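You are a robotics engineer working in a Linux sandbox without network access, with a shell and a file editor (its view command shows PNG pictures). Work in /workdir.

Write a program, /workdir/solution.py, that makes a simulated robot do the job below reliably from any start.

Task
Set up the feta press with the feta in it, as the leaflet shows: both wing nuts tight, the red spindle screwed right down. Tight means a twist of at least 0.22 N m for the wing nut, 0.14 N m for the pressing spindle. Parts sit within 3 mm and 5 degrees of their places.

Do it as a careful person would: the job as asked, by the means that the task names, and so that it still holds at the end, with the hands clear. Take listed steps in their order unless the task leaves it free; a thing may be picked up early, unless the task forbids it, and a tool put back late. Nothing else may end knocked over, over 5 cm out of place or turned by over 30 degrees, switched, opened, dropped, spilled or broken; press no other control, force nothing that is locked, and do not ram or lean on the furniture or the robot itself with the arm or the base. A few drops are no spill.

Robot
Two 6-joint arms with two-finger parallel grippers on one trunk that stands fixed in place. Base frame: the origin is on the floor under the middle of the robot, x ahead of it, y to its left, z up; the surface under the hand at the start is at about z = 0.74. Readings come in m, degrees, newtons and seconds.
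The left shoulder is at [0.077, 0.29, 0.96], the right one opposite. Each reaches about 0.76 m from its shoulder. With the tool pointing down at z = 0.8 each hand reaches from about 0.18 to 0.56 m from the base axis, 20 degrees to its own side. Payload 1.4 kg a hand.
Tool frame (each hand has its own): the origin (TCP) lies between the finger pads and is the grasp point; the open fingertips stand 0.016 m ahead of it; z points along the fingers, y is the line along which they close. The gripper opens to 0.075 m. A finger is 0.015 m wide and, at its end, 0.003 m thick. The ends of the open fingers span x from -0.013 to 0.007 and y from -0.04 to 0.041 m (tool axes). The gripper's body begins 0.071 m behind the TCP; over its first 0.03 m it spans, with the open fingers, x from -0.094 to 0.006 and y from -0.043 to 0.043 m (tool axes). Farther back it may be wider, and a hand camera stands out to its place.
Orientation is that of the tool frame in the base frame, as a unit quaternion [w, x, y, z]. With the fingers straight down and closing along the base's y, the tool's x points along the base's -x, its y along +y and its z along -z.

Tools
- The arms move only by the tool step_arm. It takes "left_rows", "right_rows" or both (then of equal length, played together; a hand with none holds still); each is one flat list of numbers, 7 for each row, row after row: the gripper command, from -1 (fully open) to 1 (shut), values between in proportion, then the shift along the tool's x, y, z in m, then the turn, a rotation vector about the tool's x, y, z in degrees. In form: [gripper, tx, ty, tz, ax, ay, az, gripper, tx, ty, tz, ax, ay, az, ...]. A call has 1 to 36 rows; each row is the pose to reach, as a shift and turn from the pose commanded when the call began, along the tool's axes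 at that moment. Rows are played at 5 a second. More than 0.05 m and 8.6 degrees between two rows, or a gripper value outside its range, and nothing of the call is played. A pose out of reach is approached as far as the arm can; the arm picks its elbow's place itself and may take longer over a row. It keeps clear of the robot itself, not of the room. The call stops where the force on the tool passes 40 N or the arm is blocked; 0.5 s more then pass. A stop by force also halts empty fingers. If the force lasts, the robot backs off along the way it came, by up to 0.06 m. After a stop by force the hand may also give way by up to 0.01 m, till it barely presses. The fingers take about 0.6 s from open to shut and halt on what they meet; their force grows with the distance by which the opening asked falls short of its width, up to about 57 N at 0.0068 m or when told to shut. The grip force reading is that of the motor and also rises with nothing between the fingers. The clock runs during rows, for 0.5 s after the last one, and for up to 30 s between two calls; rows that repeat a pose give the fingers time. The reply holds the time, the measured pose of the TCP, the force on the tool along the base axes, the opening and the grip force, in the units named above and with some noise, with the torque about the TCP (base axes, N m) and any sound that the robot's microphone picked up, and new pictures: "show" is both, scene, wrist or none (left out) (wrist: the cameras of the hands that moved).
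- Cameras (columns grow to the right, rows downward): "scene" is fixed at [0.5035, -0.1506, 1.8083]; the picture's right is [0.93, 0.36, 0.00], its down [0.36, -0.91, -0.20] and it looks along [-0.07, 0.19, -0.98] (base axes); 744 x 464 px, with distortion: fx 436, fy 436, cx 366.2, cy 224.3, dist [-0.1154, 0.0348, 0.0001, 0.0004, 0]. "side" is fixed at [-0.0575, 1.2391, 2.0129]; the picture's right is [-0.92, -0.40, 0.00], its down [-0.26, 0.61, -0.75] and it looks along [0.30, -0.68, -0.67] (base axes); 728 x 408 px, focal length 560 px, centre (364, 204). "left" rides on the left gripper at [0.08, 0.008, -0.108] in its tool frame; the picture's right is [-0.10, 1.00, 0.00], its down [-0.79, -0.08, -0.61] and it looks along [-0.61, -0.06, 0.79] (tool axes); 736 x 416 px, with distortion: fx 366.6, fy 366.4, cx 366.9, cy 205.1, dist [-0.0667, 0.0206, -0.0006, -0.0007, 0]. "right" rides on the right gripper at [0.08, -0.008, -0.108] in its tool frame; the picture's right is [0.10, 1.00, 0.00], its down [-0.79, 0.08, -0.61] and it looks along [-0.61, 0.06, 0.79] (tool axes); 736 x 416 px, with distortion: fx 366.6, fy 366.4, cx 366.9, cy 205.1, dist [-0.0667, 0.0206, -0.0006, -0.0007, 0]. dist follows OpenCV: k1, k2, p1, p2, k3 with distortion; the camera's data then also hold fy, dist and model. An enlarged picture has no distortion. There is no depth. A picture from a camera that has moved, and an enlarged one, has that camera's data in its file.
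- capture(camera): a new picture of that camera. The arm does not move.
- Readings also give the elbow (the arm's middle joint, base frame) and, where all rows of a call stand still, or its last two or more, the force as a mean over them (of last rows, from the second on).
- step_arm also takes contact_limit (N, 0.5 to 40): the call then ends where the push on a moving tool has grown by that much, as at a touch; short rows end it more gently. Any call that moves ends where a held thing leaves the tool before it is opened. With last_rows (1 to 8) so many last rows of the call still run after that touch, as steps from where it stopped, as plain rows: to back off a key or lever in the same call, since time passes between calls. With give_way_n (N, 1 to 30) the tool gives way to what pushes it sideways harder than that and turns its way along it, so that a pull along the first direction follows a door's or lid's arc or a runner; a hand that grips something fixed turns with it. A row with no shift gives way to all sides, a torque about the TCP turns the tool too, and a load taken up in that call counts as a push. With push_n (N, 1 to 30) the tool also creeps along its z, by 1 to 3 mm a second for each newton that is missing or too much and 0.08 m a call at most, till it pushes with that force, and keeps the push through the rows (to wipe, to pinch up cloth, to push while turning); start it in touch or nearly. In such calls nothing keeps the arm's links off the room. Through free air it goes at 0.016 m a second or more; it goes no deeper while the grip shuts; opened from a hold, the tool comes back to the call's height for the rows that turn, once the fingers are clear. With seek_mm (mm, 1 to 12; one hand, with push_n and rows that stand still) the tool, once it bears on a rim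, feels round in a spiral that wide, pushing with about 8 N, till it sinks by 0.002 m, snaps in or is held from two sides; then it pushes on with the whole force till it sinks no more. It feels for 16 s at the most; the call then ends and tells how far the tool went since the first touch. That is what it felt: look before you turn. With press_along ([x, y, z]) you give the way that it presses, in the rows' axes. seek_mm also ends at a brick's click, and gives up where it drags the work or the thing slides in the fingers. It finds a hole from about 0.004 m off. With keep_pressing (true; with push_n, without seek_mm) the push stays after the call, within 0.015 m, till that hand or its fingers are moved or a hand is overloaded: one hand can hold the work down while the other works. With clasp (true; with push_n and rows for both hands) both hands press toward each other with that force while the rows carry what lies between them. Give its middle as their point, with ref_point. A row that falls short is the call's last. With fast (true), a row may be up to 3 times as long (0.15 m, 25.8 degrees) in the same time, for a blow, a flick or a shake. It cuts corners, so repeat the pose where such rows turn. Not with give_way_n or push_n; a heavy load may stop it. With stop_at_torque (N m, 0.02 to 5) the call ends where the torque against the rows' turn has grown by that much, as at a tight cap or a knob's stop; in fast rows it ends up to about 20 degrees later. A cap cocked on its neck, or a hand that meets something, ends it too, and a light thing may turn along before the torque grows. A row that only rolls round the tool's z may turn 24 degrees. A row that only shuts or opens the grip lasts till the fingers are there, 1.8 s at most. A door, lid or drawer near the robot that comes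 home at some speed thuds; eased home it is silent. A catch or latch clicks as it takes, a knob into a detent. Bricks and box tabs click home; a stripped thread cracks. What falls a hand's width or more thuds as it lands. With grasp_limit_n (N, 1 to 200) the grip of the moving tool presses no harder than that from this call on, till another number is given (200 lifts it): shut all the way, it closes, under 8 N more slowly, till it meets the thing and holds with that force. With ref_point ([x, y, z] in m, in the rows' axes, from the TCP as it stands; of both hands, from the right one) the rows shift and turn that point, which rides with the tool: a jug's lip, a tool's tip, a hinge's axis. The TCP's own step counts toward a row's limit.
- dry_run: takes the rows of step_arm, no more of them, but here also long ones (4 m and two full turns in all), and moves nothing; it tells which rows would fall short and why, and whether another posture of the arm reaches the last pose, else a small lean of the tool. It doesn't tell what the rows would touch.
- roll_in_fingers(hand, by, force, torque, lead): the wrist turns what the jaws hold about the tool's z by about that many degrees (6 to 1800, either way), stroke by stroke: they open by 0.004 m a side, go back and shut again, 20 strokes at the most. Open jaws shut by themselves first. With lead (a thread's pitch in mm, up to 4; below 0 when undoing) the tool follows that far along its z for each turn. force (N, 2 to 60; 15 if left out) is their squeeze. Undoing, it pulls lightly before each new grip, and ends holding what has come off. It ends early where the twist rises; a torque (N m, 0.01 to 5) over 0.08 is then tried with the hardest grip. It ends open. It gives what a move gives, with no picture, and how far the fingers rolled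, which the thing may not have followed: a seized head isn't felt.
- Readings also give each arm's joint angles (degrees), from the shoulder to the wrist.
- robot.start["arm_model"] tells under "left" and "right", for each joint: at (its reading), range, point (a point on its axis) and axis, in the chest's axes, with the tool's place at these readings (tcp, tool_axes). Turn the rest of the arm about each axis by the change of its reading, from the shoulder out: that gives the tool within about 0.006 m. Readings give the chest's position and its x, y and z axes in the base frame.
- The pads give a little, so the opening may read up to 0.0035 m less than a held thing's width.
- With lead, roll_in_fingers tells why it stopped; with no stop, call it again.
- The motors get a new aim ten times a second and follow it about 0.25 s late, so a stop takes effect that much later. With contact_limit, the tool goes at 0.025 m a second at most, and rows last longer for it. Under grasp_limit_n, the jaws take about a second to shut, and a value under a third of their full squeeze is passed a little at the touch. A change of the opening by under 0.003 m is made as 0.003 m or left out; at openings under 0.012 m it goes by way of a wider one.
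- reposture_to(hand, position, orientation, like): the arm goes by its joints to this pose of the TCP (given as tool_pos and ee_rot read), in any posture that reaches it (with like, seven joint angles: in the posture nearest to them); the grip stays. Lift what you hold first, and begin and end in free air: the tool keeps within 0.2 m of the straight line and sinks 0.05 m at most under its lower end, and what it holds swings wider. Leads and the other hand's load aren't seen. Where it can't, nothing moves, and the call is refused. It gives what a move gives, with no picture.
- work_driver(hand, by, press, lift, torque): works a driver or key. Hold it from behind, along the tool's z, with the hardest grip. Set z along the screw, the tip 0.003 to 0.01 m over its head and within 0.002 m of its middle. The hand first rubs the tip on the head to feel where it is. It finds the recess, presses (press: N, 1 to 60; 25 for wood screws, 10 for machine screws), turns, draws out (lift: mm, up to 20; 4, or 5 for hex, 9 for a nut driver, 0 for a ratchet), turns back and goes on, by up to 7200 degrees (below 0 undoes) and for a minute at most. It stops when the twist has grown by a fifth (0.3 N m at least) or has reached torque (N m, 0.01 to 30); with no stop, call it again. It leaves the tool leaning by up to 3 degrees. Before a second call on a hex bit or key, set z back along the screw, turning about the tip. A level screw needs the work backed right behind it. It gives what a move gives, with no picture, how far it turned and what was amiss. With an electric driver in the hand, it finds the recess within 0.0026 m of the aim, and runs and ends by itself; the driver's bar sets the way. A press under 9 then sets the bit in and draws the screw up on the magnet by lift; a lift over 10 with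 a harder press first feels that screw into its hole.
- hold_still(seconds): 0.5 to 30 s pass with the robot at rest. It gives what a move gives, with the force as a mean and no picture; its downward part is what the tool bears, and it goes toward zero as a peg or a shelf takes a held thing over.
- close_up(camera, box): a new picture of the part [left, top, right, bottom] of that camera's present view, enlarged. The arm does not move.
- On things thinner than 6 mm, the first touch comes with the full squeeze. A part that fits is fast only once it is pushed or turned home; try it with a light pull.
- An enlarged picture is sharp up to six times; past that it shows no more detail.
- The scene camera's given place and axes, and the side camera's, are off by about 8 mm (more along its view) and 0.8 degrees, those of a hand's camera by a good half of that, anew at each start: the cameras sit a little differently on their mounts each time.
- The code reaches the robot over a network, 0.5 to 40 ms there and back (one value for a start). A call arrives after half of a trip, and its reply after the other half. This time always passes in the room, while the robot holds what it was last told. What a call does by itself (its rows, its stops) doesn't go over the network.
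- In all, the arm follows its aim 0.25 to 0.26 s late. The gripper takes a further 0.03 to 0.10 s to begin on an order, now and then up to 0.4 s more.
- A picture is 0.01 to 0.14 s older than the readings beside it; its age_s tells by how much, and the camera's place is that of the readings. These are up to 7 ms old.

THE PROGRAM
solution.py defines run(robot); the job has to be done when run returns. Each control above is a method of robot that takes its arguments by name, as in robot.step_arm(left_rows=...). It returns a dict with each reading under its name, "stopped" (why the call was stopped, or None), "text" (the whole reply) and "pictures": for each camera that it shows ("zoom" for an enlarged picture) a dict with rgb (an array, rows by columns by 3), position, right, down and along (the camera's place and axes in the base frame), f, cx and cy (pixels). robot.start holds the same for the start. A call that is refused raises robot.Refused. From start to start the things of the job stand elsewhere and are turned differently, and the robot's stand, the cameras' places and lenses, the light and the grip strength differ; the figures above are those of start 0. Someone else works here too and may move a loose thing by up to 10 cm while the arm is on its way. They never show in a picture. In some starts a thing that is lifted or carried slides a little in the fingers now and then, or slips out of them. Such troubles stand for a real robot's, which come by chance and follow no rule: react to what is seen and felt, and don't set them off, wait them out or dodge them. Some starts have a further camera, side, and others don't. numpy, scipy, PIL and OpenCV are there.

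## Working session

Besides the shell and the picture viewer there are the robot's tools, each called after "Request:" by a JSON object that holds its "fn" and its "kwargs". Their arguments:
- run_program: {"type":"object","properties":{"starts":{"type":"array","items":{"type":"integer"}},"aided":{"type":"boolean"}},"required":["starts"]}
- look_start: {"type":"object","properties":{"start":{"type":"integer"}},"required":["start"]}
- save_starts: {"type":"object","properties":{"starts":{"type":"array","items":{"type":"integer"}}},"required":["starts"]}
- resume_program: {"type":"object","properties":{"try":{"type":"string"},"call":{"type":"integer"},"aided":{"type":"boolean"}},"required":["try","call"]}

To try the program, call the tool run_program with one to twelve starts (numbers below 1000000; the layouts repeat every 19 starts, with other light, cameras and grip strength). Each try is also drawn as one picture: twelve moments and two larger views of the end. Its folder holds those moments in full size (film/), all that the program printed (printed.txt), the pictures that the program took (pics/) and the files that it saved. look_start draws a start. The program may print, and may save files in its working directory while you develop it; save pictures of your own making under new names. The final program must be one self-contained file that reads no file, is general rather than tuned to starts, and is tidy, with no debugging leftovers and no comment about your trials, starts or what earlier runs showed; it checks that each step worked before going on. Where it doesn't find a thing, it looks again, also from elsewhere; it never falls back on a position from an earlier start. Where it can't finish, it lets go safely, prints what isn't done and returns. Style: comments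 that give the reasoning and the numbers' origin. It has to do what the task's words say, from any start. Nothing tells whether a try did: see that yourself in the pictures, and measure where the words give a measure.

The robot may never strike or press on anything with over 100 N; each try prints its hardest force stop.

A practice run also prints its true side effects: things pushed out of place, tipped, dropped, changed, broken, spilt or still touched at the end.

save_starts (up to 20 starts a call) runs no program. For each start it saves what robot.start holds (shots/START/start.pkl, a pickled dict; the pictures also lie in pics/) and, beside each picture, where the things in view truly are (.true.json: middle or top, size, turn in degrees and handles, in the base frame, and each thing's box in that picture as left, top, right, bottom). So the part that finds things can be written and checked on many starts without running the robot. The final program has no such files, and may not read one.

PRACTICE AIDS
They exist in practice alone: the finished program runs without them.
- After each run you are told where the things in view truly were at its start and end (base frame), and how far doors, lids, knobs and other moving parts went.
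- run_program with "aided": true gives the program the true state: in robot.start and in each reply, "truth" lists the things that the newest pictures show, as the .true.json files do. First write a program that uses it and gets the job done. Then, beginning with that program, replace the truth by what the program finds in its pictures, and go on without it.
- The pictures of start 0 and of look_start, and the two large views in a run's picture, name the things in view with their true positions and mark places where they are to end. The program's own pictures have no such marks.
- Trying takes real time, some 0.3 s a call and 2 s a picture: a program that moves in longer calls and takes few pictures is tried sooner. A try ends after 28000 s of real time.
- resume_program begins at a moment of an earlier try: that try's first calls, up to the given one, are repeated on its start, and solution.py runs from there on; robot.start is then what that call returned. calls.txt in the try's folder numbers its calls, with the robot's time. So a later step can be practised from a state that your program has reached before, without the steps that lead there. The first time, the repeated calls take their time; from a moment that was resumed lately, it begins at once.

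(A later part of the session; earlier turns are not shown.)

Request:
{"fn": "run_program", "kwargs": {"starts": [163,164,165,166,167,168,169,170,171,172], "aided": false}}

```text
start 163: the program ran to its end; ended at 1394 s after 933 calls; force stops 0; side effects: none; picture: runs/045_start163/film.png
truly, at the start (base frame, m): press base middle [0.439, 0.016, 0.807], turned -1.0 degrees; drip tray middle [0.588, 0.275, 0.761], turned -86.0 degrees; drain plate middle [0.466, 0.267, 0.766], turned -86.0 degrees; cheese mould middle [0.351, 0.296, 0.779], turned 65.0 degrees; feta block middle [0.501, -0.201, 0.772], turned -135.0 degrees; pressing plate middle [0.381, -0.162, 0.767], turned 120.0 degrees; cross bar middle [0.571, -0.278, 0.769], turned -102.0 degrees; spacer tube middle [0.417, 0.394, 0.795], turned -86.0 degrees; spacer tube middle [0.517, 0.401, 0.795], turned -86.0 degrees; wing nut middle [0.373, -0.313, 0.76], turned 52.0 degrees; wing nut middle [0.332, -0.3, 0.763], turned -102.0 degrees; pressing spindle middle [0.429, -0.328, 0.773], turned 144.0 degrees; white prep board middle [0.474, 0.302, 0.753], turned -86.0 degrees; green prep board middle [0.454, -0.254, 0.757], turned -102.0 degrees
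truly, at the end (base frame, m): press base middle [0.348, 0.06, 0.807], turned 18.0 degrees; drip tray middle [0.347, 0.061, 0.773], turned 19.0 degrees; drain plate middle [0.348, 0.061, 0.782], turned 18.0 degrees; cheese mould middle [0.349, 0.061, 0.801], turned 18.0 degrees; feta block middle [0.348, 0.06, 0.794], turned -162.0 degrees; pressing plate middle [0.349, 0.061, 0.829], turned 18.0 degrees; cross bar middle [0.348, 0.06, 0.857], turned -162.0 degrees; spacer tube middle [0.431, 0.088, 0.807], turned -125.0 degrees; wing nut middle [0.265, 0.033, 0.875], turned 125.0 degrees; wing nut middle [0.432, 0.088, 0.875], turned -7.0 degrees; pressing spindle middle [0.348, 0.06, 0.876], turned -159.0 degrees
The tray is in its place.
The drain is in its place.
The mould is in its place.
The feta is in its place.
The plate is in its place.
The tube is in its place.
The tube is in its place.
The bar is in its place.
The nut is screwed down.
A hitch: the nut lies otherwise than planned.
The nut is screwed down.
The spindle is screwed down.
The press is set up.

start 164: the program ran to its end; ended at 1479 s after 934 calls; force stops 0; side effects: none; picture: runs/045_start164/film.png
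truly, at the start (base frame, m): press base middle [0.466, 0.125, 0.807], turned -4.0 degrees; drip tray middle [0.638, 0.373, 0.759], turned -149.0 degrees; drain plate middle [0.447, 0.3, 0.766], turned -90.0 degrees; cheese mould middle [0.309, 0.275, 0.779], turned 11.0 degrees; feta block middle [0.297, -0.223, 0.767], turned 92.0 degrees; pressing plate middle [0.36, -0.083, 0.765], turned -84.0 degrees; cross bar middle [0.601, -0.206, 0.769], turned -86.0 degrees; spacer tube middle [0.407, 0.43, 0.795], turned -90.0 degrees; spacer tube middle [0.507, 0.43, 0.795], turned -90.0 degrees; wing nut middle [0.417, -0.196, 0.76], turned 175.0 degrees; wing nut middle [0.396, -0.237, 0.76], turned 11.0 degrees; pressing spindle middle [0.507, -0.248, 0.773], turned -72.0 degrees; green prep board middle [0.481, -0.214, 0.757], turned -86.0 degrees; white prep board middle [0.457, 0.335, 0.753], turned -90.0 degrees
truly, at the end (base frame, m): press base middle [0.368, 0.116, 0.807], turned -20.0 degrees; drip tray middle [0.368, 0.116, 0.773], turned 160.0 degrees; drain plate middle [0.368, 0.117, 0.782], turned -20.0 degrees; cheese mould middle [0.367, 0.117, 0.801], turned -20.0 degrees; feta block middle [0.367, 0.116, 0.794], turned 160.0 degrees; pressing plate middle [0.367, 0.117, 0.829], turned 160.0 degrees; cross bar middle [0.369, 0.116, 0.857], turned -20.0 degrees; spacer tube middle [0.451, 0.085, 0.807], turned -111.0 degrees; spacer tube middle [0.286, 0.146, 0.807], turned -141.0 degrees; wing nut middle [0.451, 0.086, 0.875], turned 164.0 degrees; wing nut middle [0.286, 0.146, 0.875], turned 179.0 degrees; pressing spindle middle [0.369, 0.116, 0.876], turned 88.0 degrees
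A hitch: the tray lies otherwise than planned.
The tray is in its place.
The drain is in its place.
The mould is in its place.
The feta is in its place.
The plate is in its place.
The tube is in its place.
The tube is in its place.
The bar is in its place.
The nut is screwed down.
A hitch: the nut lies otherwise than planned.
The nut is screwed down.
The spindle is screwed down.
The press is set up.

start 165: the program ran to its end; ended at 1535 s after 974 calls; force stops 0; side effects: none; picture: runs/045_start165/film.png
truly, at the start (base frame, m): press base middle [0.452, 0.199, 0.807], turned -170.0 degrees; drip tray middle [0.593, 0.486, 0.761], turned 91.0 degrees; drain plate middle [0.439, 0.385, 0.766], turned 91.0 degrees; cheese mould middle [0.316, 0.53, 0.779], turned 74.0 degrees; feta block middle [0.492, -0.005, 0.772], turned -90.0 degrees; pressing plate middle [0.297, 0.041, 0.767], turned -73.0 degrees; cross bar middle [0.577, -0.055, 0.769], turned -90.0 degrees; spacer tube middle [0.428, 0.606, 0.795], turned -96.0 degrees; spacer tube middle [0.527, 0.596, 0.795], turned -96.0 degrees; wing nut middle [0.425, -0.052, 0.76], turned -115.0 degrees; wing nut middle [0.325, -0.046, 0.76], turned -43.0 degrees; pressing spindle middle [0.446, -0.154, 0.773], turned -93.0 degrees; white prep board middle [0.468, 0.507, 0.753], turned -96.0 degrees; red lead middle [0.606, -0.31, 0.743]; blue lead middle [0.606, -0.46, 0.743]; green prep board middle [0.457, -0.055, 0.757], turned -90.0 degrees
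truly, at the end (base frame, m): press base middle [0.373, 0.179, 0.807], turned 176.0 degrees; drip tray middle [0.373, 0.18, 0.773], turned -5.0 degrees; drain plate middle [0.372, 0.18, 0.782], turned -5.0 degrees; cheese mould middle [0.372, 0.18, 0.801], turned -4.0 degrees; feta block middle [0.37, 0.179, 0.794], turned 176.0 degrees; pressing plate middle [0.372, 0.181, 0.829], turned 176.0 degrees; cross bar middle [0.373, 0.18, 0.857], turned 176.0 degrees; spacer tube middle [0.285, 0.185, 0.807], turned -158.0 degrees; spacer tube middle [0.46, 0.174, 0.807], turned -98.0 degrees; wing nut middle [0.46, 0.173, 0.875], turned 78.0 degrees; wing nut middle [0.285, 0.186, 0.875], turned 179.0 degrees; pressing spindle middle [0.373, 0.18, 0.876], turned 134.0 degrees
The tray is in its place.
The drain is in its place.
The mould is in its place.
A hitch: the feta lies otherwise than planned.
The feta is in its place.
The plate is in its place.
The tube is in its place.
The tube is in its place.
The bar is in its place.
A hitch: the nut lies otherwise than planned.
The nut is screwed down.
A hitch: the nut lies otherwise than planned.
A hitch: the fingers missed the nut.
A hitch: the nut isn't where it was.
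A hitch: the nut lies otherwise than planned.
The nut is screwed down.
The spindle is screwed down.
The press is set up.

start 166: the program ran to its end; ended at 1438 s after 964 calls; force stops 0; side effects: none; picture: runs/045_start166/film.png
truly, at the start (base frame, m): press base middle [0.507, 0.08, 0.807], turned -24.0 degrees; drip tray middle [0.614, 0.296, 0.761], turned -102.0 degrees; drain plate middle [0.495, 0.321, 0.766], turned -102.0 degrees; cheese mould middle [0.369, 0.335, 0.779], turned 105.0 degrees; feta block middle [0.304, -0.283, 0.76], turned -76.0 degrees; pressing plate middle [0.329, -0.127, 0.767], turned 57.0 degrees; cross bar middle [0.615, -0.199, 0.769], turned -82.0 degrees; spacer tube middle [0.482, 0.456, 0.795], turned -102.0 degrees; spacer tube middle [0.58, 0.436, 0.795], turned -102.0 degrees; wing nut middle [0.506, -0.196, 0.76], turned 83.0 degrees; wing nut middle [0.399, -0.255, 0.76], turned 169.0 degrees; pressing spindle middle [0.562, -0.304, 0.773], turned 108.0 degrees; green prep board middle [0.496, -0.215, 0.757], turned -82.0 degrees; white prep board middle [0.511, 0.353, 0.753], turned -102.0 degrees
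truly, at the end (base frame, m): press base middle [0.401, 0.053, 0.807], turned -85.0 degrees; drip tray middle [0.4, 0.054, 0.773], turned 95.0 degrees; drain plate middle [0.4, 0.054, 0.782], turned 94.0 degrees; cheese mould middle [0.399, 0.053, 0.801], turned 95.0 degrees; feta block middle [0.399, 0.053, 0.794], turned -86.0 degrees; pressing plate middle [0.399, 0.052, 0.829], turned -86.0 degrees; cross bar middle [0.401, 0.054, 0.857], turned -85.0 degrees; spacer tube middle [0.408, -0.035, 0.807], turned 54.0 degrees; spacer tube middle [0.394, 0.142, 0.807], turned 82.0 degrees; wing nut middle [0.408, -0.034, 0.875], turned -124.0 degrees; wing nut middle [0.394, 0.141, 0.875], turned 9.0 degrees; pressing spindle middle [0.401, 0.054, 0.876], turned -172.0 degrees
The tray is in its place.
The drain is in its place.
The mould is in its place.
The feta is in its place.
The plate is in its place.
The tube is in its place.
The tube is in its place.
The bar is in its place.
A hitch: the nut lies otherwise than planned.
The nut is screwed down.
The nut is screwed down.
The spindle is screwed down.
The press is set up.

start 167: the program ran to its end; ended at 1265 s after 843 calls; force stops 0; side effects: none; picture: runs/045_start167/film.png
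truly, at the start (base frame, m): press base middle [0.392, 0.158, 0.807], turned 164.0 degrees; drip tray middle [0.562, 0.464, 0.761], turned -87.0 degrees; drain plate middle [0.437, 0.381, 0.766], turned -101.0 degrees; cheese mould middle [0.3, 0.508, 0.779], turned -78.0 degrees; feta block middle [0.443, -0.06, 0.772], turned -90.0 degrees; pressing plate middle [0.305, -0.006, 0.767], turned -149.0 degrees; cross bar middle [0.528, -0.11, 0.769], turned -90.0 degrees; spacer tube middle [0.361, 0.53, 0.795], turned -85.0 degrees; spacer tube middle [0.461, 0.539, 0.795], turned -85.0 degrees; wing nut middle [0.368, -0.179, 0.763], turned -90.0 degrees; wing nut middle [0.277, -0.147, 0.76], turned -134.0 degrees; pressing spindle middle [0.448, -0.18, 0.783], turned -90.0 degrees; green prep board middle [0.408, -0.11, 0.757], turned -90.0 degrees; white prep board middle [0.419, 0.44, 0.753], turned -85.0 degrees; feta press leaflet middle [0.734, 0.228, 0.873], turned -88.0 degrees
truly, at the end (base frame, m): press base middle [0.397, 0.16, 0.807], turned 160.0 degrees; drip tray middle [0.396, 0.16, 0.773], turned 160.0 degrees; drain plate middle [0.398, 0.16, 0.782], turned 160.0 degrees; cheese mould middle [0.396, 0.16, 0.801], turned 160.0 degrees; feta block middle [0.395, 0.161, 0.794], turned -20.0 degrees; pressing plate middle [0.396, 0.161, 0.829], turned 160.0 degrees; cross bar middle [0.397, 0.159, 0.857], turned -20.0 degrees; spacer tube middle [0.315, 0.19, 0.807], turned -133.0 degrees; spacer tube middle [0.479, 0.13, 0.807], turned -77.0 degrees; wing nut middle [0.479, 0.13, 0.875], turned -179.0 degrees; wing nut middle [0.314, 0.19, 0.875], turned 17.0 degrees; pressing spindle middle [0.397, 0.159, 0.876], turned -18.0 degrees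; white prep board middle [0.419, 0.44, 0.753], turned -85.0 degrees
The tray is in its place.
The drain is in its place.
The mould is in its place.
The feta is in its place.
The plate is in its place.
The tube is in its place.
The tube is in its place.
The bar is in its place.
A hitch: the nut lies otherwise than planned.
The nut is screwed down.
The nut is screwed down.
The spindle is screwed down.
The press is set up.

start 168: the program ran to its end; ended at 1491 s after 1002 calls; force stops 0; side effects: none; picture: runs/045_start168/film.png
truly, at the start (base frame, m): press base middle [0.54, 0.135, 0.807], turned 180.0 degrees; drip tray middle [0.654, 0.421, 0.761], turned -4.0 degrees; drain plate middle [0.478, 0.367, 0.766], turned -89.0 degrees; cheese mould middle [0.348, 0.47, 0.779], turned 170.0 degrees; feta block middle [0.559, -0.09, 0.772], turned -101.0 degrees; pressing plate middle [0.428, -0.033, 0.767], turned 149.0 degrees; cross bar middle [0.633, -0.155, 0.769], turned -101.0 degrees; spacer tube middle [0.435, 0.496, 0.795], turned -89.0 degrees; spacer tube middle [0.535, 0.498, 0.795], turned -89.0 degrees; wing nut middle [0.448, -0.2, 0.76], turned 35.0 degrees; wing nut middle [0.394, -0.18, 0.763], turned -101.0 degrees; pressing spindle middle [0.511, -0.232, 0.773], turned -110.0 degrees; white prep board middle [0.487, 0.402, 0.753], turned -89.0 degrees; red lead middle [0.656, -0.41, 0.743]; green prep board middle [0.515, -0.132, 0.757], turned -101.0 degrees
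truly, at the end (base frame, m): press base middle [0.394, 0.156, 0.807], turned 161.0 degrees; drip tray middle [0.394, 0.157, 0.773], turned -19.0 degrees; drain plate middle [0.395, 0.156, 0.782], turned 161.0 degrees; cheese mould middle [0.395, 0.155, 0.801], turned 161.0 degrees; feta block middle [0.396, 0.155, 0.794], turned 161.0 degrees; pressing plate middle [0.395, 0.155, 0.829], turned 161.0 degrees; cross bar middle [0.394, 0.157, 0.857], turned -19.0 degrees; spacer tube middle [0.311, 0.186, 0.807], turned -123.0 degrees; spacer tube middle [0.478, 0.127, 0.807], turned -77.0 degrees; wing nut middle [0.478, 0.128, 0.875], turned 47.0 degrees; wing nut middle [0.311, 0.185, 0.875], turned -3.0 degrees; pressing spindle middle [0.394, 0.157, 0.876], turned 119.0 degrees
The tray is in its place.
The drain is in its place.
The mould is in its place.
The feta is in its place.
The plate is in its place.
The tube is in its place.
The tube is in its place.
The bar is in its place.
A hitch: the nut lies otherwise than planned.
A hitch: the nut lies otherwise than planned.
The nut is screwed down.
The nut is screwed down.
The spindle is screwed down.
The press is set up.

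start 169: the program ran to its end; ended at 1462 s after 1039 calls; force stops 0; side effects: none; picture: runs/045_start169/film.png
truly, at the start (base frame, m): press base middle [0.45, 0.025, 0.807], turned -94.0 degrees; drip tray middle [0.559, 0.322, 0.761], turned -76.0 degrees; drain plate middle [0.395, 0.268, 0.766], turned 89.0 degrees; cheese mould middle [0.256, 0.385, 0.779], turned -123.0 degrees; feta block middle [0.268, -0.234, 0.772], turned 82.0 degrees; pressing plate middle [0.409, -0.195, 0.767], turned 20.0 degrees; cross bar middle [0.547, -0.243, 0.769], turned -87.0 degrees; spacer tube middle [0.349, 0.377, 0.795], turned -91.0 degrees; spacer tube middle [0.449, 0.376, 0.795], turned -91.0 degrees; wing nut middle [0.385, -0.346, 0.76], turned 51.0 degrees; wing nut middle [0.354, -0.293, 0.76], turned 31.0 degrees; pressing spindle middle [0.471, -0.317, 0.783], turned -87.0 degrees; green prep board middle [0.427, -0.25, 0.757], turned -87.0 degrees; white prep board middle [0.398, 0.282, 0.753], turned -91.0 degrees
truly, at the end (base frame, m): press base middle [0.451, 0.024, 0.807], turned -94.0 degrees; drip tray middle [0.451, 0.025, 0.773], turned -94.0 degrees; drain plate middle [0.45, 0.024, 0.782], turned 86.0 degrees; cheese mould middle [0.45, 0.024, 0.801], turned 86.0 degrees; feta block middle [0.451, 0.023, 0.794], turned 86.0 degrees; pressing plate middle [0.45, 0.024, 0.829], turned -94.0 degrees; cross bar middle [0.452, 0.024, 0.857], turned -94.0 degrees; spacer tube middle [0.458, 0.112, 0.807], turned -94.0 degrees; spacer tube middle [0.444, -0.063, 0.807], turned 178.0 degrees; wing nut middle [0.444, -0.064, 0.875], turned -60.0 degrees; wing nut middle [0.458, 0.112, 0.875], turned -120.0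 degrees; pressing spindle middle [0.452, 0.024, 0.876], turned 74.0 degrees
The tray is in its place.
The drain is in its place.
The mould is in its place.
The feta is in its place.
The plate is in its place.
The tube is in its place.
The tube is in its place.
The bar is in its place.
The nut is screwed down.
A hitch: the nut lies otherwise than planned.
The nut is screwed down.
The spindle is screwed down.
The press is set up.

start 170: the program ran to its end; ended at 1338 s after 873 calls; force stops 0; side effects: none; picture: runs/045_start170/film.png
truly, at the start (base frame, m): press base middle [0.409, -0.007, 0.807], turned 2.0 degrees; drip tray middle [0.473, 0.206, 0.761], turned -97.0 degrees; drain plate middle [0.336, 0.253, 0.766], turned 118.0 degrees; cheese mould middle [0.536, 0.344, 0.776], turned 164.0 degrees; feta block middle [0.409, -0.228, 0.772], turned -95.0 degrees; pressing plate middle [0.251, -0.199, 0.767], turned 109.0 degrees; cross bar middle [0.489, -0.285, 0.769], turned -95.0 degrees; spacer tube middle [0.328, 0.354, 0.795], turned -97.0 degrees; spacer tube middle [0.427, 0.342, 0.795], turned -97.0 degrees; wing nut middle [0.304, -0.301, 0.76], turned 9.0 degrees; wing nut middle [0.241, -0.311, 0.76], turned 42.0 degrees; pressing spindle middle [0.411, -0.396, 0.773], turned 133.0 degrees; white prep board middle [0.366, 0.254, 0.753], turned -97.0 degrees; green prep board middle [0.37, -0.275, 0.757], turned -95.0 degrees; feta press leaflet middle [0.675, 0.028, 0.873], turned -91.0 degrees
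truly, at the end (base frame, m): press base middle [0.289, -0.013, 0.807], turned 0.0 degrees; drip tray middle [0.288, -0.013, 0.773], turned 0.0 degrees; drain plate middle [0.288, -0.012, 0.782], turned 180.0 degrees; cheese mould middle [0.289, -0.013, 0.801], turned 180.0 degrees; feta block middle [0.289, -0.013, 0.794], turned 0.0 degrees; pressing plate middle [0.288, -0.014, 0.829], turned 180.0 degrees; cross bar middle [0.289, -0.013, 0.857], turned 180.0 degrees; spacer tube middle [0.201, -0.012, 0.807], turned -92.0 degrees; spacer tube middle [0.377, -0.013, 0.807], turned -67.0 degrees; wing nut middle [0.201, -0.013, 0.875], turned 110.0 degrees; wing nut middle [0.377, -0.014, 0.875], turned -99.0 degrees; pressing spindle middle [0.289, -0.013, 0.876], turned -165.0 degrees
A hitch: the tray has slipped.
A hitch: the tray has slipped.
The tray is in its place.
The drain is in its place.
The mould is in its place.
The feta is in its place.
The plate is in its place.
The tube is in its place.
The tube is in its place.
The bar is in its place.
The nut is screwed down.
The nut is screwed down.
The spindle is screwed down.
The press is set up.

start 171: the program ran to its end; ended at 1471 s after 926 calls; force stops 0; side effects: none; picture: runs/045_start171/film.png
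truly, at the start (base frame, m): press base middle [0.544, 0.073, 0.807], turned 174.0 degrees; drip tray middle [0.62, 0.324, 0.761], turned -80.0 degrees; drain plate middle [0.5, 0.304, 0.766], turned -80.0 degrees; cheese mould middle [0.36, 0.324, 0.779], turned 87.0 degrees; feta block middle [0.544, -0.147, 0.772], turned -89.0 degrees; pressing plate middle [0.381, -0.139, 0.767], turned 13.0 degrees; cross bar middle [0.63, -0.196, 0.769], turned -89.0 degrees; spacer tube middle [0.439, 0.425, 0.795], turned -80.0 degrees; spacer tube middle [0.538, 0.442, 0.795], turned -80.0 degrees; wing nut middle [0.472, -0.279, 0.76], turned 38.0 degrees; wing nut middle [0.408, -0.292, 0.76], turned 7.0 degrees; pressing spindle middle [0.571, -0.251, 0.783], turned -123.0 degrees; white prep board middle [0.504, 0.34, 0.753], turned -80.0 degrees; green prep board middle [0.51, -0.197, 0.757], turned -89.0 degrees
truly, at the end (base frame, m): press base middle [0.392, 0.122, 0.807], turned 171.0 degrees; drip tray middle [0.392, 0.123, 0.773], turned -9.0 degrees; drain plate middle [0.392, 0.123, 0.782], turned -9.0 degrees; cheese mould middle [0.392, 0.122, 0.801], turned 171.0 degrees; feta block middle [0.392, 0.123, 0.794], turned -9.0 degrees; pressing plate middle [0.392, 0.122, 0.829], turned 171.0 degrees; cross bar middle [0.392, 0.122, 0.857], turned -9.0 degrees; spacer tube middle [0.479, 0.109, 0.807], turned 6.0 degrees; spacer tube middle [0.305, 0.136, 0.807], turned -118.0 degrees; wing nut middle [0.305, 0.136, 0.875], turned 177.0 degrees; wing nut middle [0.479, 0.108, 0.875], turned 173.0 degrees; pressing spindle middle [0.392, 0.122, 0.876], turned -96.0 degrees
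The tray is in its place.
The drain is in its place.
The mould is in its place.
A hitch: the feta has slipped.
The feta is in its place.
The plate is in its place.
The tube is in its place.
The tube is in its place.
The bar is in its place.
A hitch: the nut lies otherwise than planned.
The nut is screwed down.
A hitch: the nut lies otherwise than planned.
The nut is screwed down.
The spindle is screwed down.
The press is set up.

start 172: the program ran to its end; ended at 1484 s after 988 calls; force stops 0; side effects: none; picture: runs/045_start172/film.png
truly, at the start (base frame, m): press base middle [0.513, 0.056, 0.807], turned -3.0 degrees; drip tray middle [0.626, 0.288, 0.761], turned -73.0 degrees; drain plate middle [0.486, 0.323, 0.766], turned -90.0 degrees; cheese mould middle [0.358, 0.337, 0.779], turned 115.0 degrees; feta block middle [0.57, -0.147, 0.772], turned -92.0 degrees; pressing plate middle [0.445, -0.123, 0.767], turned 102.0 degrees; cross bar middle [0.654, -0.2, 0.769], turned -92.0 degrees; spacer tube middle [0.446, 0.453, 0.795], turned -90.0 degrees; spacer tube middle [0.546, 0.453, 0.795], turned -90.0 degrees; wing nut middle [0.487, -0.293, 0.76], turned 158.0 degrees; wing nut middle [0.393, -0.272, 0.76], turned -96.0 degrees; pressing spindle middle [0.572, -0.267, 0.783], turned -92.0 degrees; white prep board middle [0.496, 0.358, 0.753], turned -90.0 degrees; green prep board middle [0.534, -0.196, 0.757], turned -92.0 degrees
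truly, at the end (base frame, m): press base middle [0.406, 0.106, 0.807], turned 31.0 degrees; drip tray middle [0.406, 0.106, 0.773], turned 30.0 degrees; drain plate middle [0.406, 0.106, 0.782], turned 30.0 degrees; cheese mould middle [0.407, 0.106, 0.801], turned 31.0 degrees; feta block middle [0.406, 0.105, 0.794], turned -149.0 degrees; pressing plate middle [0.406, 0.107, 0.829], turned 30.0 degrees; cross bar middle [0.405, 0.106, 0.857], turned 31.0 degrees; spacer tube middle [0.481, 0.15, 0.807], turned -57.0 degrees; spacer tube middle [0.33, 0.06, 0.807], turned -119.0 degrees; wing nut middle [0.33, 0.061, 0.875], turned -116.0 degrees; wing nut middle [0.482, 0.151, 0.875], turned 7.0 degrees; pressing spindle middle [0.405, 0.106, 0.876], turned -24.0 degrees
The tray is in its place.
The drain is in its place.
The mould is in its place.
The feta is in its place.
A hitch: the plate sits 3.0 mm aside, -3.0 mm high and 0.3 degrees askew.
The plate is in its place.
The tube is in its place.
The tube is in its place.
The bar is in its place.
A hitch: the nut lies otherwise than planned.
The nut is screwed down.
A hitch: the nut lies otherwise than planned.
A hitch: the nut lies otherwise than planned.
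A hitch: the nut lies otherwise than planned.
The nut is screwed down.
The spindle is screwed down.
The press is set up.
```

```bash
cd /workdir; ls runs/045_start163 runs/045_start163/film; cmp solution.py runs/045_start163/solution.py && echo same
cat > /tmp/ends.py <<'E'
import numpy as np
E={163:("348 60 18","347 61 19;348 61 18;349 61 18;348 60 -162;349 61 18;348 60 -162","431 88","265 33;432 88","348 60"),
164:("368 116 -20","368 116 160;368 117 -20;367 117 -20;367 116 160;367 117 160;369 116 -20","451 85;286 146","451 86;286 146","369 116"),
165:("373 179 176","373 180 -5;372 180 -5;372 180 -4;370 179 176;372 181 176;373 180 176","285 185;460 174","460 173;285 186","373 180"),
166:("401 53 -85","400 54 95;400 54 94;399 53 95;399 53 -86;399 52 -86;401 54 -85","408 -35;394 142","408 -34;394 141","401 54"),
167:("397 160 160","396 160 160;398 160 160;396 160 160;395 161 -20;396 161 160;397 159 -20","315 190;479 130","479 130;314 190","397 159"),
168:("394 156 161","394 157 -19;395 156 161;395 155 161;396 155 161;395 155 161;394 157 -19","311 186;478 127","478 128;311 185","394 157"),
169:("451 24 -94","451 25 -94;450 24 86;450 24 86;451 23 86;450 24 -94;452 24 -94","458 112;444 -63","444 -64;458 112","452 24"),
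170:("289 -13 0","288 -13 0;288 -12 180;289 -13 180;289 -13 0;288 -14 180;289 -13 180","201 -12;377 -13","201 -13;377 -14","289 -13"),
171:("392 122 171","392 123 -9;392 123 -9;392 122 171;392 123 -9;392 122 171;392 122 -9","479 109;305 136","305 136;479 108","392 122"),
172:("406 106 31","406 106 30;406 106 30;407 106 31;406 105 -149;406 107 30;405 106 31","481 150;330 60","330 61;482 151","405 106")}
P=lambda s:np.array([[float(v) for v in r.split()] for r in s.split(';')])
for k,(b,st,tu,nu,sp) in E.items():
    b=P(b)[0]; st=P(st); ax=88*np.array([np.cos(np.radians(b[2])),np.sin(np.radians(b[2]))])
    rod=lambda A:[round(float(min(np.linalg.norm(p-b[:2]-s*ax) for s in(1,-1))),1) for p in P(A)]
    print(k,'tray,drain,mould,feta,plate,bar',np.linalg.norm(st[:,:2]-b[:2],axis=1).round(1),'deg',np.abs((st[:,2]-b[2]+90)%180-90).max(),'tubes',rod(tu),'nuts',rod(nu),'spindle',np.linalg.norm(P(sp)[0]-b[:2]).round(1))
E
python3 /tmp/ends.py
```

```text
runs/045_start163:
calls.txt
film
film.png
pics
printed.txt
solution.py

runs/045_start163/film:
00_0s.png
01_63s.png
02_100s.png
03_166s.png
04_232s.png
05_323s.png
06_457s.png
07_630s.png
08_828s.png
09_1035s.png
10_1230s.png
11_1394s.png
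same
163 tray,drain,mould,feta,plate,bar [1.4 1.  1.4 0.  1.4 0. ] deg 1.0 tubes [1.1] nuts [0.7, 0.9] spindle 0.0
164 tray,drain,mould,feta,plate,bar [0.  1.  1.4 1.  1.4 1. ] deg 0.0 tubes [1.0, 0.7] nuts [0.3, 0.7] spindle 1.0
165 tray,drain,mould,feta,plate,bar [1.  1.4 1.4 3.  2.2 1. ] deg 1.0 tubes [0.3, 1.4] nuts [0.8, 0.9] spindle 1.0
166 tray,drain,mould,feta,plate,bar [1.4 1.4 2.  2.  2.2 1. ] deg 1.0 tubes [0.7, 1.5] nuts [0.9, 0.7] spindle 1.0
167 tray,drain,mould,feta,plate,bar [1.  1.  1.  2.2 1.4 1. ] deg 0.0 tubes [0.7, 0.7] nuts [0.7, 0.3] spindle 1.0
168 tray,drain,mould,feta,plate,bar [1.  1.  1.4 2.2 1.4 1. ] deg 0.0 tubes [1.4, 0.9] nuts [1.0, 0.4] spindle 1.0
169 tray,drain,mould,feta,plate,bar [1. 1. 1. 1. 1. 1.] deg 0.0 tubes [0.9, 1.2] nuts [0.9, 0.9] spindle 1.0
170 tray,drain,mould,feta,plate,bar [1.  1.4 0.  0.  1.4 0. ] deg 0.0 tubes [1.0, 0.0] nuts [0.0, 1.0] spindle 0.0
171 tray,drain,mould,feta,plate,bar [1. 1. 0. 1. 0. 0.] deg 0.0 tubes [0.8, 0.2] nuts [0.2, 0.2] spindle 0.0
172 tray,drain,mould,feta,plate,bar [0. 0. 1. 1. 1. 1.] deg 1.0 tubes [1.4, 0.9] nuts [0.7, 0.7] spindle 1.0
```

View /workdir/runs/045_start163/film.png

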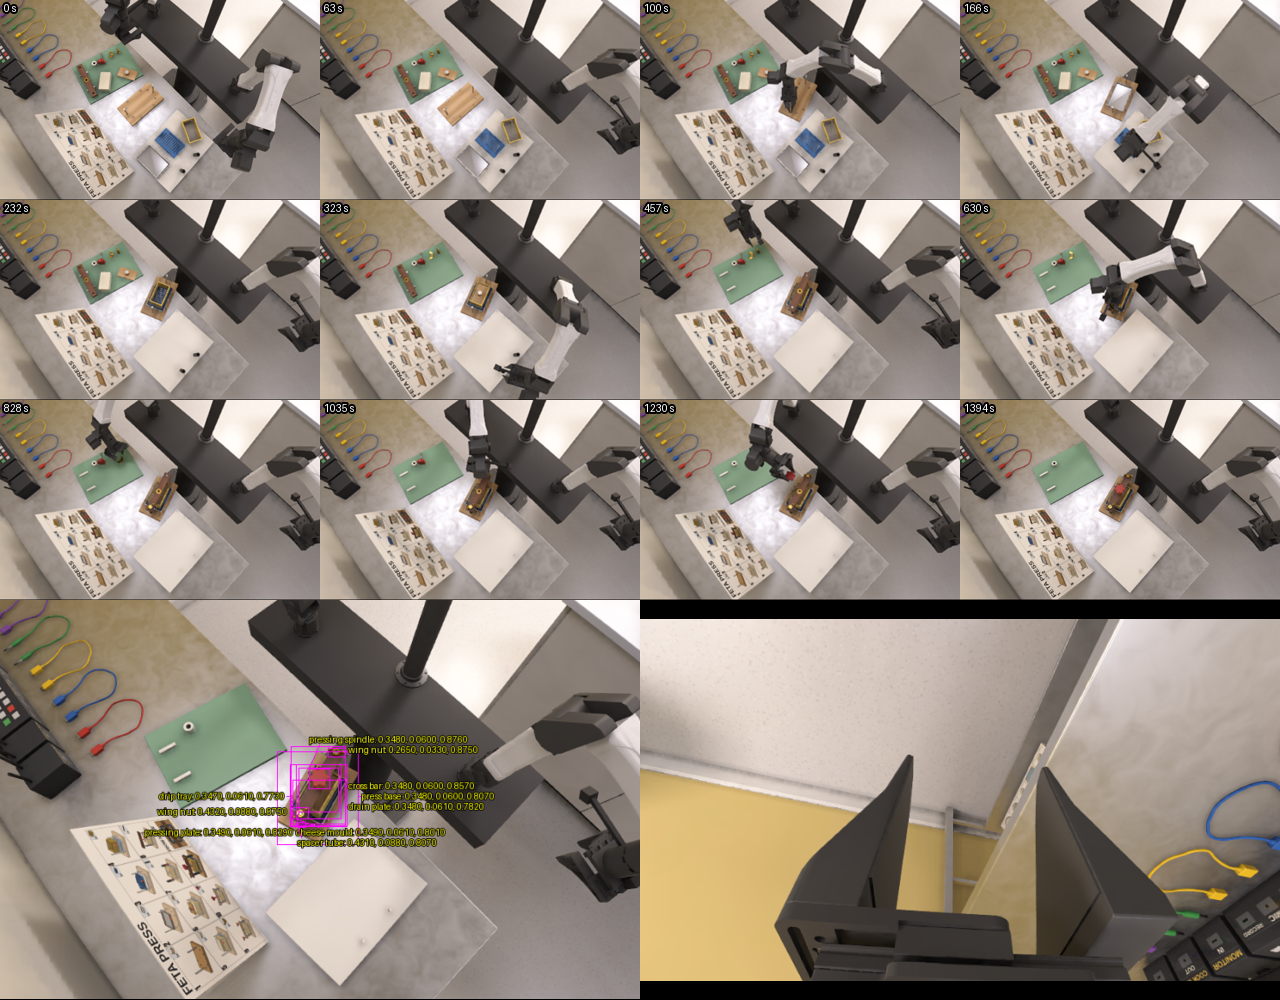

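```bash
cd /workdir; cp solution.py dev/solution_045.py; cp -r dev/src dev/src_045
ls runs/045_start163/pics | grep -v json | tail -30 | tr '\n' ' '; echo
for f in runs/03[5-9]_*/log.txt runs/04[0-4]_*/log.txt; do grep -n "TROUBLE.*slipped" $f | while IFS=: read n rest; do echo "== $f $rest"; head -n $n $f | grep -E "step |>> (take|hover|insert|line_up|set_down|start_thread|screw_down)" | tail -4 | cut -c1-190; done; done 2>/dev/null | tail -120
```

```text
892_zoom.png 897_right.png 898_zoom.png 899_zoom.png 902_right.png 903_zoom.png 904_zoom.png 906_right.png 907_zoom.png 908_zoom.png 913_left.png 914_zoom.png 919_left.png 920_zoom.png 933_left.png 934_zoom.png 941_left.png 942_zoom.png 951_left.png 952_zoom.png 958_left.png 959_zoom.png 965_left.png 966_zoom.png 972_left.png 973_zoom.png 981_left.png 982_zoom.png 988_left.png 989_zoom.png 
== runs/038_start95/log.txt  691 1036.7 TROUBLE the nut has slipped
 687 1031.5   step r 1 {'grasp_limit_n': 60} p [ 472.7 -243.9  771.4] q [ 19  54  79  54 -15 -75] w39.4 g52 F [-0.13, -0.06, 0.96] M [-0.01, -0.04, 0.02] 
 688 1032.5   step r 2  p [ 472.7 -244.2  796. ] q [ 19  51  78  58 -15 -75] w39.4 g53 F [1.8, 1.4, -0.6] M [0.01, 0.01, 0.0] 
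 690 1032.5  >> hover right 
 691 1036.7   step r 18  p [ 472.5 -244.1  799.1] q [ 19  50  80  56 -15 -74] w0.0 g40 F [2.6, 0.8, -0.7] M [0.0, 0.02, 0.03] STOP stopped in row 1 (right hand): the held thing left the tool
== runs/040_start111/log.txt  302  437.4 TROUBLE the tube has slipped
 298  432.5   step l 1 {'grasp_limit_n': 30} p [530.9 494.  835.3] q [ 13  53  64  57  14 104] w17.2 g26 F [1.33, 0.52, -0.26] M [-0.02, 0.04, 0.02] 
 299  433.4   step l 2  p [531.7 493.4 861.3] q [ 13  51  61  61  14 104] w17.2 g26 F [-1.5, 0.0, -0.6] M [-0.02, -0.01, -0.01] 
 301  433.4  >> hover left 
 302  437.4   step l 30  p [446.4 340.8 998.4] q [ 4 22 74 69  1 18] w0.0 g45 F [-0.8, 0.1, -0.2] M [0.03, -0.03, 0.02] STOP stopped in row 12 (left hand): the held thing left the tool; the 
== runs/040_start112/log.txt  466  801.2 TROUBLE the nut has slipped
 462  789.4   step r 1 {'grasp_limit_n': 7} p [ 352.  -301.6  771.1] q [-13  36 113  40  10  48] w40.5 g5 F [0.02, -0.5, 0.82] M [0.0, 0.04, -0.01] 
 463  790.4   step r 2  p [ 351.9 -301.7  794.9] q [-13  33 112  44  10  48] w40.5 g5 F [0.0, 0.5, -0.4] M [0.02, -0.03, -0.02] 
 465  790.4  >> hover right 
 466  801.2   step r 36  p [484.4  -4.  957.3] q [ 38  30  75  37 -15  30] w11.1 g0 F [-0.8, -1.1, -0.3] M [0.03, -0.03, 0.02] STOP stopped in row 24 (right hand): the held thing left the to
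== runs/040_start115/log.txt  850 1270.4 TROUBLE the nut has slipped
 847 1266.8   step r 2 {'contact_limit': 3} p [ 375.6 -270.1  771.8] q [  6  19 141  -9  -3   9] w54.6 g0 F [-2.7, 1.3, 5.3] M [-0.15, 0.05, -0.04] STOP stopped in row 1 (right hand): touch;
 848 1267.7   step r 2 {'contact_limit': 3} p [ 376.1 -270.   772.5] q [  6  18 141 -10  -3   9] w54.7 g0 F [-1.0, 0.9, 0.3] M [-0.02, 0.02, 0.02] STOP stopped in row 1 (right hand): touch; 
 849 1269.2   step r 1 {'grasp_limit_n': 7} p [ 377.2 -270.9  772.1] q [  6  19 142 -10  -3   9] w40.6 g6 F [-0.3, 0.08, 0.66] M [0.0, 0.0, -0.03] 
 850 1270.4   step r 2  p [ 377.6 -271.3  797.7] q [  6  13 140  -3  -3   9] w32.6 g0 F [0.2, -0.1, -0.3] M [-0.01, 0.04, 0.01] STOP stopped in row 2 (right hand): the held thing left the to
== runs/040_start117/log.txt   65  115.8 TROUBLE the drain has slipped
  62  112.8   step l 2 {'contact_limit': 5} p [452.1 380.4 784.6] q [ 18  41  95  41  -2 -76] w41.6 g0 F [0.4, 0.2, 1.0] M [-0.01, 0.04, -0.03] 
  63  113.7   step l 2  p [450.3 379.9 780.9] q [ 18  41  96  40  -2 -76] w41.6 g0 F [0.3, 0.4, 0.5] M [-0.01, 0.01, 0.0] 
  64  114.7   step l 1 {'grasp_limit_n': 60} p [450.5 379.6 780.9] q [ 18  41  96  40  -3 -76] w27.0 g55 F [0.11, -0.11, 0.38] M [0.0, 0.1, -0.03] 
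  65  115.8   step l 2  p [450.7 379.5 805. ] q [ 18  38  94  44  -3 -76] w0.0 g43 F [1.4, -0.4, 0.0] M [-0.01, -0.01, 0.01] STOP stopped in row 2 (left hand): the held thing left the tool; 
== runs/040_start117/log.txt  239  300.9 TROUBLE the tube has slipped
 235  297.9   step l 1 {'grasp_limit_n': 30} p [499.9 571.4 835.8] q [32 56 52 52 -2 -1] w16.5 g26 F [-0.15, -0.07, -0.29] M [-0.02, 0.02, 0.0] 
 236  298.8   step l 2  p [501.5 572.1 861.1] q [32 56 47 57 -2 -1] w16.5 g26 F [-1.5, -1.6, -0.1] M [-0.01, -0.01, 0.0] 
 238  298.8  >> hover left 
 239  300.9   step l 20  p [508.3 478.5 899.8] q [22 45 59 57  0 -7] w0.5 g0 F [0.6, 0.0, -0.8] M [0.03, -0.01, -0.01] STOP stopped in row 5 (left hand): the held thing left the tool; the co
== runs/040_start123/log.txt   71  138.2 TROUBLE the tray has slipped
  68  130.4   step l 1 {'grasp_limit_n': 30} p [692.9 424.  772. ] q [  7  71  48  17  21 -20] w2.6 g54 F [-1.31, -0.06, 0.86] M [0.15, 0.04, -0.02] 
  69  131.4   step l 2  p [688.  423.  789.5] q [  7  69  48  20  21 -20] w2.6 g33 F [0.6, -0.2, -2.0] M [-0.04, -0.07, 0.0] 
  70  131.4  >> hover left 
  71  138.2   step l 17  p [634.3 121.4 817.5] q [-23  53  75   5  26 -23] w0.0 g42 F [2.0, -1.5, -0.6] M [0.01, 0.02, -0.03] STOP stopped in row 13 (left hand): the held thing left the tool
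== runs/040_start123/log.txt  247  374.0 TROUBLE the plate has slipped
 244  371.1   step r 2 {'contact_limit': 5} p [ 374.3 -214.3  785.2] q [ 22  20 131  14 -26  60] w40.0 g0 F [-0.8, 0.0, 0.6] M [0.01, 0.03, -0.01] 
 245  372.0   step r 2  p [ 374.5 -213.9  783.4] q [ 23  21 131  14 -26  60] w40.0 g0 F [0.2, -0.4, 0.3] M [-0.02, 0.02, -0.03] 
 246  372.9   step r 1 {'grasp_limit_n': 60} p [ 375.1 -212.7  783.1] q [ 23  21 131  13 -26  60] w24.4 g54 F [-0.49, -0.08, 1.01] M [0.02, 0.03, 0.02] 
 247  374.0   step r 2  p [ 374.8 -212.7  808.4] q [ 23  16 129  19 -26  60] w0.0 g40 F [-0.4, 0.2, 0.4] M [0.0, -0.01, -0.02] STOP stopped in row 2 (right hand): the held thing left the too
== runs/040_start123/log.txt  356  489.1 TROUBLE the tube has slipped
 352  484.7   step l 1 {'grasp_limit_n': 30} p [453.3 526.6 835.7] q [  36   41   81   55    1 -104] w16.9 g26 F [-0.08, 0.07, 1.52] M [0.04, 0.04, -0.02] 
 353  485.7   step l 2  p [453.3 526.8 859.4] q [  36   40   78   60    1 -104] w16.9 g26 F [0.2, -0.4, -0.6] M [-0.03, 0.02, -0.01] 
 355  485.7  >> hover left 
 356  489.1   step l 25  p [438.9 325.9 930.7] q [ 10  23  88  67   1 -86] w0.0 g7 F [0.9, 0.3, -0.1] M [0.0, 0.06, 0.0] STOP stopped in row 11 (left hand): the held thing left the tool; the
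== runs/040_start127/log.txt  128  199.1 TROUBLE the drain has slipped
 125  196.4   step l 1 {'grasp_limit_n': 60} p [439.5 333.7 783.8] q [ 10  43  93  51  -2 -82] w26.9 g50 F [-0.18, 0.05, -0.06] M [-0.06, 0.03, -0.02] 
 126  197.3   step l 2  p [439.8 333.9 808.5] q [ 10  40  91  55  -2 -82] w26.9 g50 F [0.2, -0.6, -0.7] M [-0.07, -0.02, -0.02] 
 127  197.3  >> hover left 
 128  199.1   step l 17  p [406.6 289.9 888.8] q [  4  23  98  58  -2 -68] w0.0 g37 F [1.3, 0.2, 0.1] M [0.02, -0.01, 0.04] STOP stopped in row 4 (left hand): the held thing left the tool; t
== runs/040_start127/log.txt  313  406.0 TROUBLE the tube has slipped
 309  401.4   step l 1 {'grasp_limit_n': 30} p [422.8 614.4 833.8] q [38 54 60 59 -8 27] w16.2 g29 F [-0.42, -0.34, 0.14] M [0.0, 0.02, 0.01] 
 310  402.4   step l 2  p [421.6 613.7 858.1] q [38 53 56 64 -8 27] w16.2 g28 F [0.1, 0.9, -0.4] M [0.0, -0.03, 0.0] 
 312  402.4  >> hover left 
 313  406.0   step l 19  p [444.9 386.4 938. ] q [11 31 75 66 -4 10] w0.0 g20 F [-1.6, 0.1, -1.0] M [0.0, -0.03, -0.01] STOP stopped in row 11 (left hand): the held thing left the tool; the 
== runs/041_start128/log.txt 1077 1705.6 TROUBLE the spindle has slipped
1073 1699.1   step r 36  p [476.1  89.8 985.5] q [ 32  64  17  76  54 -72] w29.6 g50 F [-0.6, -0.6, -12.7] M [0.3, -1.0, -0.01] 
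1075 1702.1   step r 5  p [436.4 105.1 950.5] q [ 34  57  39  66  60 -74] w29.6 g49 F [-0.71, -0.28, -13.55] M [0.39, -1.03, -0.03] 
1076 1702.1   >> take_stock base
1077 1705.6    step r 36  p [479.7 -77.3 933.9] q [ 16  52  47  77  46 -47] w0.0 g38 F [0.5, 0.7, -0.1] M [-0.01, 0.02, 0.02] STOP stopped in row 12 (right hand): the held thing left the too
== runs/041_start129/log.txt  385  561.1 TROUBLE the nut has slipped
 381  548.0   step r 1 {'grasp_limit_n': 7} p [ 281.2 -154.5  772. ] q [  3  30 149   0  38  96] w40.3 g6 F [0.02, -0.37, -0.17] M [-0.03, 0.01, -0.03] 
 382  548.9   step r 2  p [ 280.5 -154.8  797.2] q [  3  23 149   7  38  96] w40.3 g6 F [-0.9, 0.2, -0.6] M [0.01, -0.02, -0.03] 
 384  548.9  >> hover right 
 385  561.1   step r 31  p [325.  -52.1 805.2] q [ 44  19 130   3   5 -25] w11.3 g0 F [-0.11, -0.09, 0.16] M [0.0, 0.0, 0.04] STOP stopped in row 30 (right hand): the held thing left the too
== runs/041_start129/log.txt  554  828.3 TROUBLE the nut has slipped
 550  825.1   step l 1 {'grasp_limit_n': 60} p [ 365.1 -179.8  780.9] q [-60  64  54  39  19 -41] w39.6 g50 F [-0.03, -0.32, 0.06] M [-0.02, 0.0, 0.02] 
 551  826.0   step l 2  p [ 364.7 -177.9  805.2] q [-60  62  52  43  19 -41] w39.6 g49 F [-0.7, 0.2, -0.6] M [0.01, 0.0, -0.02] 
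 553  826.0  >> hover left 
 554  828.3   step l 13  p [ 373.3 -161.9  814.6] q [-58  59  55  44  19 -43] w0.0 g38 F [0.6, -0.4, -0.1] M [-0.02, -0.02, 0.0] STOP stopped in row 2 (left hand): the held thing left the to
== runs/041_start129/log.txt  589  878.4 TROUBLE the nut has slipped
 585  867.1   step r 1 {'grasp_limit_n': 7} p [ 363.7 -175.3  771.4] q [ 35  27 127  18 -38  74] w40.3 g7 F [0.19, 0.24, 0.78] M [0.0, 0.06, 0.0] 
 586  868.1   step r 2  p [ 362.7 -176.1  795.5] q [ 34  23 126  23 -38  74] w40.3 g7 F [-1.4, 0.6, 0.2] M [0.02, -0.01, -0.01] 
 588  868.1  >> hover right 
 589  878.4   step r 36  p [ 373.3 -122.9  808. ] q [ 48  30 119  19 -30 -47] w18.0 g0 F [-0.6, 0.9, -0.2] M [0.01, 0.01, 0.0] STOP stopped in row 25 (right hand): the held thing left the to
== runs/041_start135/log.txt  318  431.3 TROUBLE the bar has slipped
 315  428.3   step r 1 {'grasp_limit_n': 60} p [ 507.3 -151.9  783.1] q [ 19  55  68  53  14 -72] w31.4 g51 F [-1.36, -0.5, 0.73] M [0.05, -0.02, 0.04] 
 316  429.3   step r 2  p [ 505.7 -152.3  804.1] q [ 19  53  66  57  14 -72] w31.4 g51 F [1.9, -0.3, -0.8] M [-0.04, -0.01, 0.0] 
 317  429.3  >> hover right 
 318  431.3   step r 17  p [477.1 -92.  912.4] q [ 27  40  67  58   8 -42] w0.0 g36 F [-0.2, 0.5, -0.2] M [0.02, 0.01, 0.03] STOP stopped in row 5 (right hand): the held thing left the tool;
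== runs/041_start135/log.txt  386  536.2 TROUBLE the nut has slipped
 382  523.5   step r 1 {'grasp_limit_n': 7} p [ 290.4 -238.2  770. ] q [ 24  22 133  27   0 -56] w40.3 g6 F [0.17, 0.25, 0.72] M [0.02, 0.0, -0.02] 
 383  524.4   step r 2  p [ 288.4 -239.1  793.9] q [ 24  17 132  33   0 -56] w39.1 g0 F [0.0, -0.6, -1.5] M [0.01, 0.01, 0.01] 
 385  524.4  >> hover right 
 386  536.2   step r 9  p [ 287.8 -238.6  802.1] q [ 24  16 132  35   0 -56] w0.7 g0 F [0.2, 0.1, -1.0] M [0.02, -0.02, 0.05] STOP stopped in row 1 (right hand): the held thing left the tool
== runs/041_start140/log.txt  122  192.9 TROUBLE the mould has slipped
 119  189.4   step l 1 {'grasp_limit_n': 30} p [340.2 511.2 802.6] q [ 37  28 111  27   5 -28] w65.5 g29 F [0.34, 0.04, 0.05] M [0.02, -0.01, 0.02] 
 120  190.3   step l 2  p [338.6 509.4 828.1] q [ 37  25 110  33   5 -28] w65.5 g30 F [0.5, 0.2, -1.8] M [-0.03, 0.01, 0.0] 
 121  190.3  >> hover left 
 122  192.9   step l 18  p [351.  415.6 918.8] q [ 23   4 114  42   4 -26] w30.3 g0 F [0.4, -0.4, -0.8] M [0.02, -0.03, 0.0] STOP stopped in row 6 (left hand): the held thing left the tool; 
== runs/041_start140/log.txt  377  531.3 TROUBLE the bar has slipped
 374  528.0   step l 1 {'grasp_limit_n': 60} p [446.5 -29.6 772. ] q [-44  63  57  61  -1  97] w31.5 g50 F [-0.83, 0.66, 0.17] M [0.03, -0.01, 0.02] 
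 375  529.0   step l 2  p [445.8 -29.  795.7] q [-44  61  54  66  -1  97] w31.5 g50 F [0.1, 0.2, -1.5] M [0.02, -0.04, -0.01] 
 376  529.0  >> hover left 
 377  531.3   step l 28  p [422.   40.  899.3] q [-39  39  70  66  -1  67] w0.0 g39 F [2.0, -1.5, 0.2] M [0.0, -0.01, 0.0] STOP stopped in row 7 (left hand): the held thing left the tool; th
== runs/041_start140/log.txt  879 1301.4 TROUBLE the spindle has slipped
 875 1294.7   step r 18  p [ 294.1 -472.9  950.5] q [-55   6 109  71  47 -94] w41.8 g46 F [0.18, 0.38, -13.78] M [-0.13, 0.12, 0.02] 
 877 1297.7   step r 5  p [ 317.6 -458.5  952.6] q [-53   6 112  65  55 -90] w41.8 g45 F [0.66, -1.68, -12.84] M [-0.16, 0.14, -0.02] 
 878 1297.7   >> take_stock base
 879 1301.4    step r 17  p [ 413.8 -413.5  980.8] q [-21  28  68  79   7   9] w0.0 g38 F [1.8, -0.9, -0.5] M [-0.01, -0.04, 0.01] STOP stopped in row 15 (right hand): the held thing left th
== runs/044_start158/log.txt  622  911.6 TROUBLE the nut has slipped
 619  908.1   step r 2 {'contact_limit': 3} p [ 429.4 -245.8  770.4] q [  9  26 136 -18  -4   3] w47.5 g0 F [-0.4, 0.4, -0.6] M [0.03, -0.02, 0.0] STOP stopped in row 2 (right hand): touch; 
 620  909.1   step r 2 {'contact_limit': 3} p [ 430.  -246.3  770.3] q [  9  26 136 -18  -4   3] w47.5 g0 F [0.5, 0.9, -0.7] M [-0.03, -0.01, -0.01] STOP stopped in row 2 (right hand): touch
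 621  910.4   step r 1 {'grasp_limit_n': 7} p [ 429.8 -246.3  770.6] q [  9  26 136 -18  -4   3] w40.3 g8 F [0.05, 0.14, 0.8] M [0.04, 0.02, 0.01] 
 622  911.6   step r 2  p [ 429.2 -246.   796. ] q [  9  21 135 -11  -4   3] w26.7 g0 F [0.6, 0.3, -1.2] M [0.02, 0.0, 0.0] STOP stopped in row 2 (right hand): the held thing left the tool; 
== runs/044_start161/log.txt  353  485.1 TROUBLE the tube has slipped
 349  480.5   step l 1 {'grasp_limit_n': 30} p [547.8 521.7 835.9] q [ 16  59  54  60  16 109] w17.1 g26 F [-0.64, -0.21, 0.12] M [0.0, 0.0, -0.05] 
 350  481.4   step l 2  p [547.7 521.8 860.7] q [ 16  58  50  65  16 109] w17.4 g27 F [-0.6, -0.3, -0.7] M [-0.01, -0.01, 0.04] 
 352  481.4  >> hover left 
 353  485.1   step l 22  p [467.6 263.6 954.3] q [-17  27  80  70  15  95] w0.0 g4 F [2.1, -0.3, 0.8] M [0.03, 0.05, -0.02] STOP stopped in row 13 (left hand): the held thing left the tool; 
== runs/044_start162/log.txt  276  401.0 TROUBLE the bar has slipped
 273  398.9   step r 1 {'grasp_limit_n': 60} p [ 583.4 -232.5  777.7] q [  7  58  66  44 -14  86] w33.5 g59 F [0.15, 0.22, 2.31] M [-0.02, 0.07, -0.01] 
 274  399.9   step r 2  p [ 581.8 -232.5  799.6] q [  7  56  64  48 -14  86] w33.7 g0 F [-0.2, 0.5, -1.1] M [-0.02, 0.0, -0.01] 
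 275  399.9  >> hover right 
 276  401.0   step r 28  p [ 582.6 -232.4  809.5] q [  7  55  64  49 -14  86] w0.0 g43 F [-0.4, -0.7, -0.9] M [0.0, -0.02, 0.02] STOP stopped in row 1 (right hand): the held thing left the t
== runs/044_start162/log.txt  374  560.1 TROUBLE the nut has slipped
 370  549.5   step r 1 {'grasp_limit_n': 7} p [ 339.7 -107.3  760.6] q [ 17  47 101  44  22  62] w40.1 g12 F [0.66, -0.26, 0.77] M [0.06, -0.03, 0.01] 
 371  550.5   step r 2  p [ 339.5 -107.8  784. ] q [ 17  43 101  48  22  62] w40.1 g11 F [-0.1, -0.3, -0.5] M [0.0, 0.0, 0.01] 
 373  550.5  >> hover right 
 374  560.1   step r 25  p [346.4 -42.7 789.7] q [ 30  32 116  11  34 -25] w12.2 g0 F [0.4, 0.4, -0.3] M [-0.03, 0.01, -0.02] STOP stopped in row 20 (right hand): the held thing left the too
```

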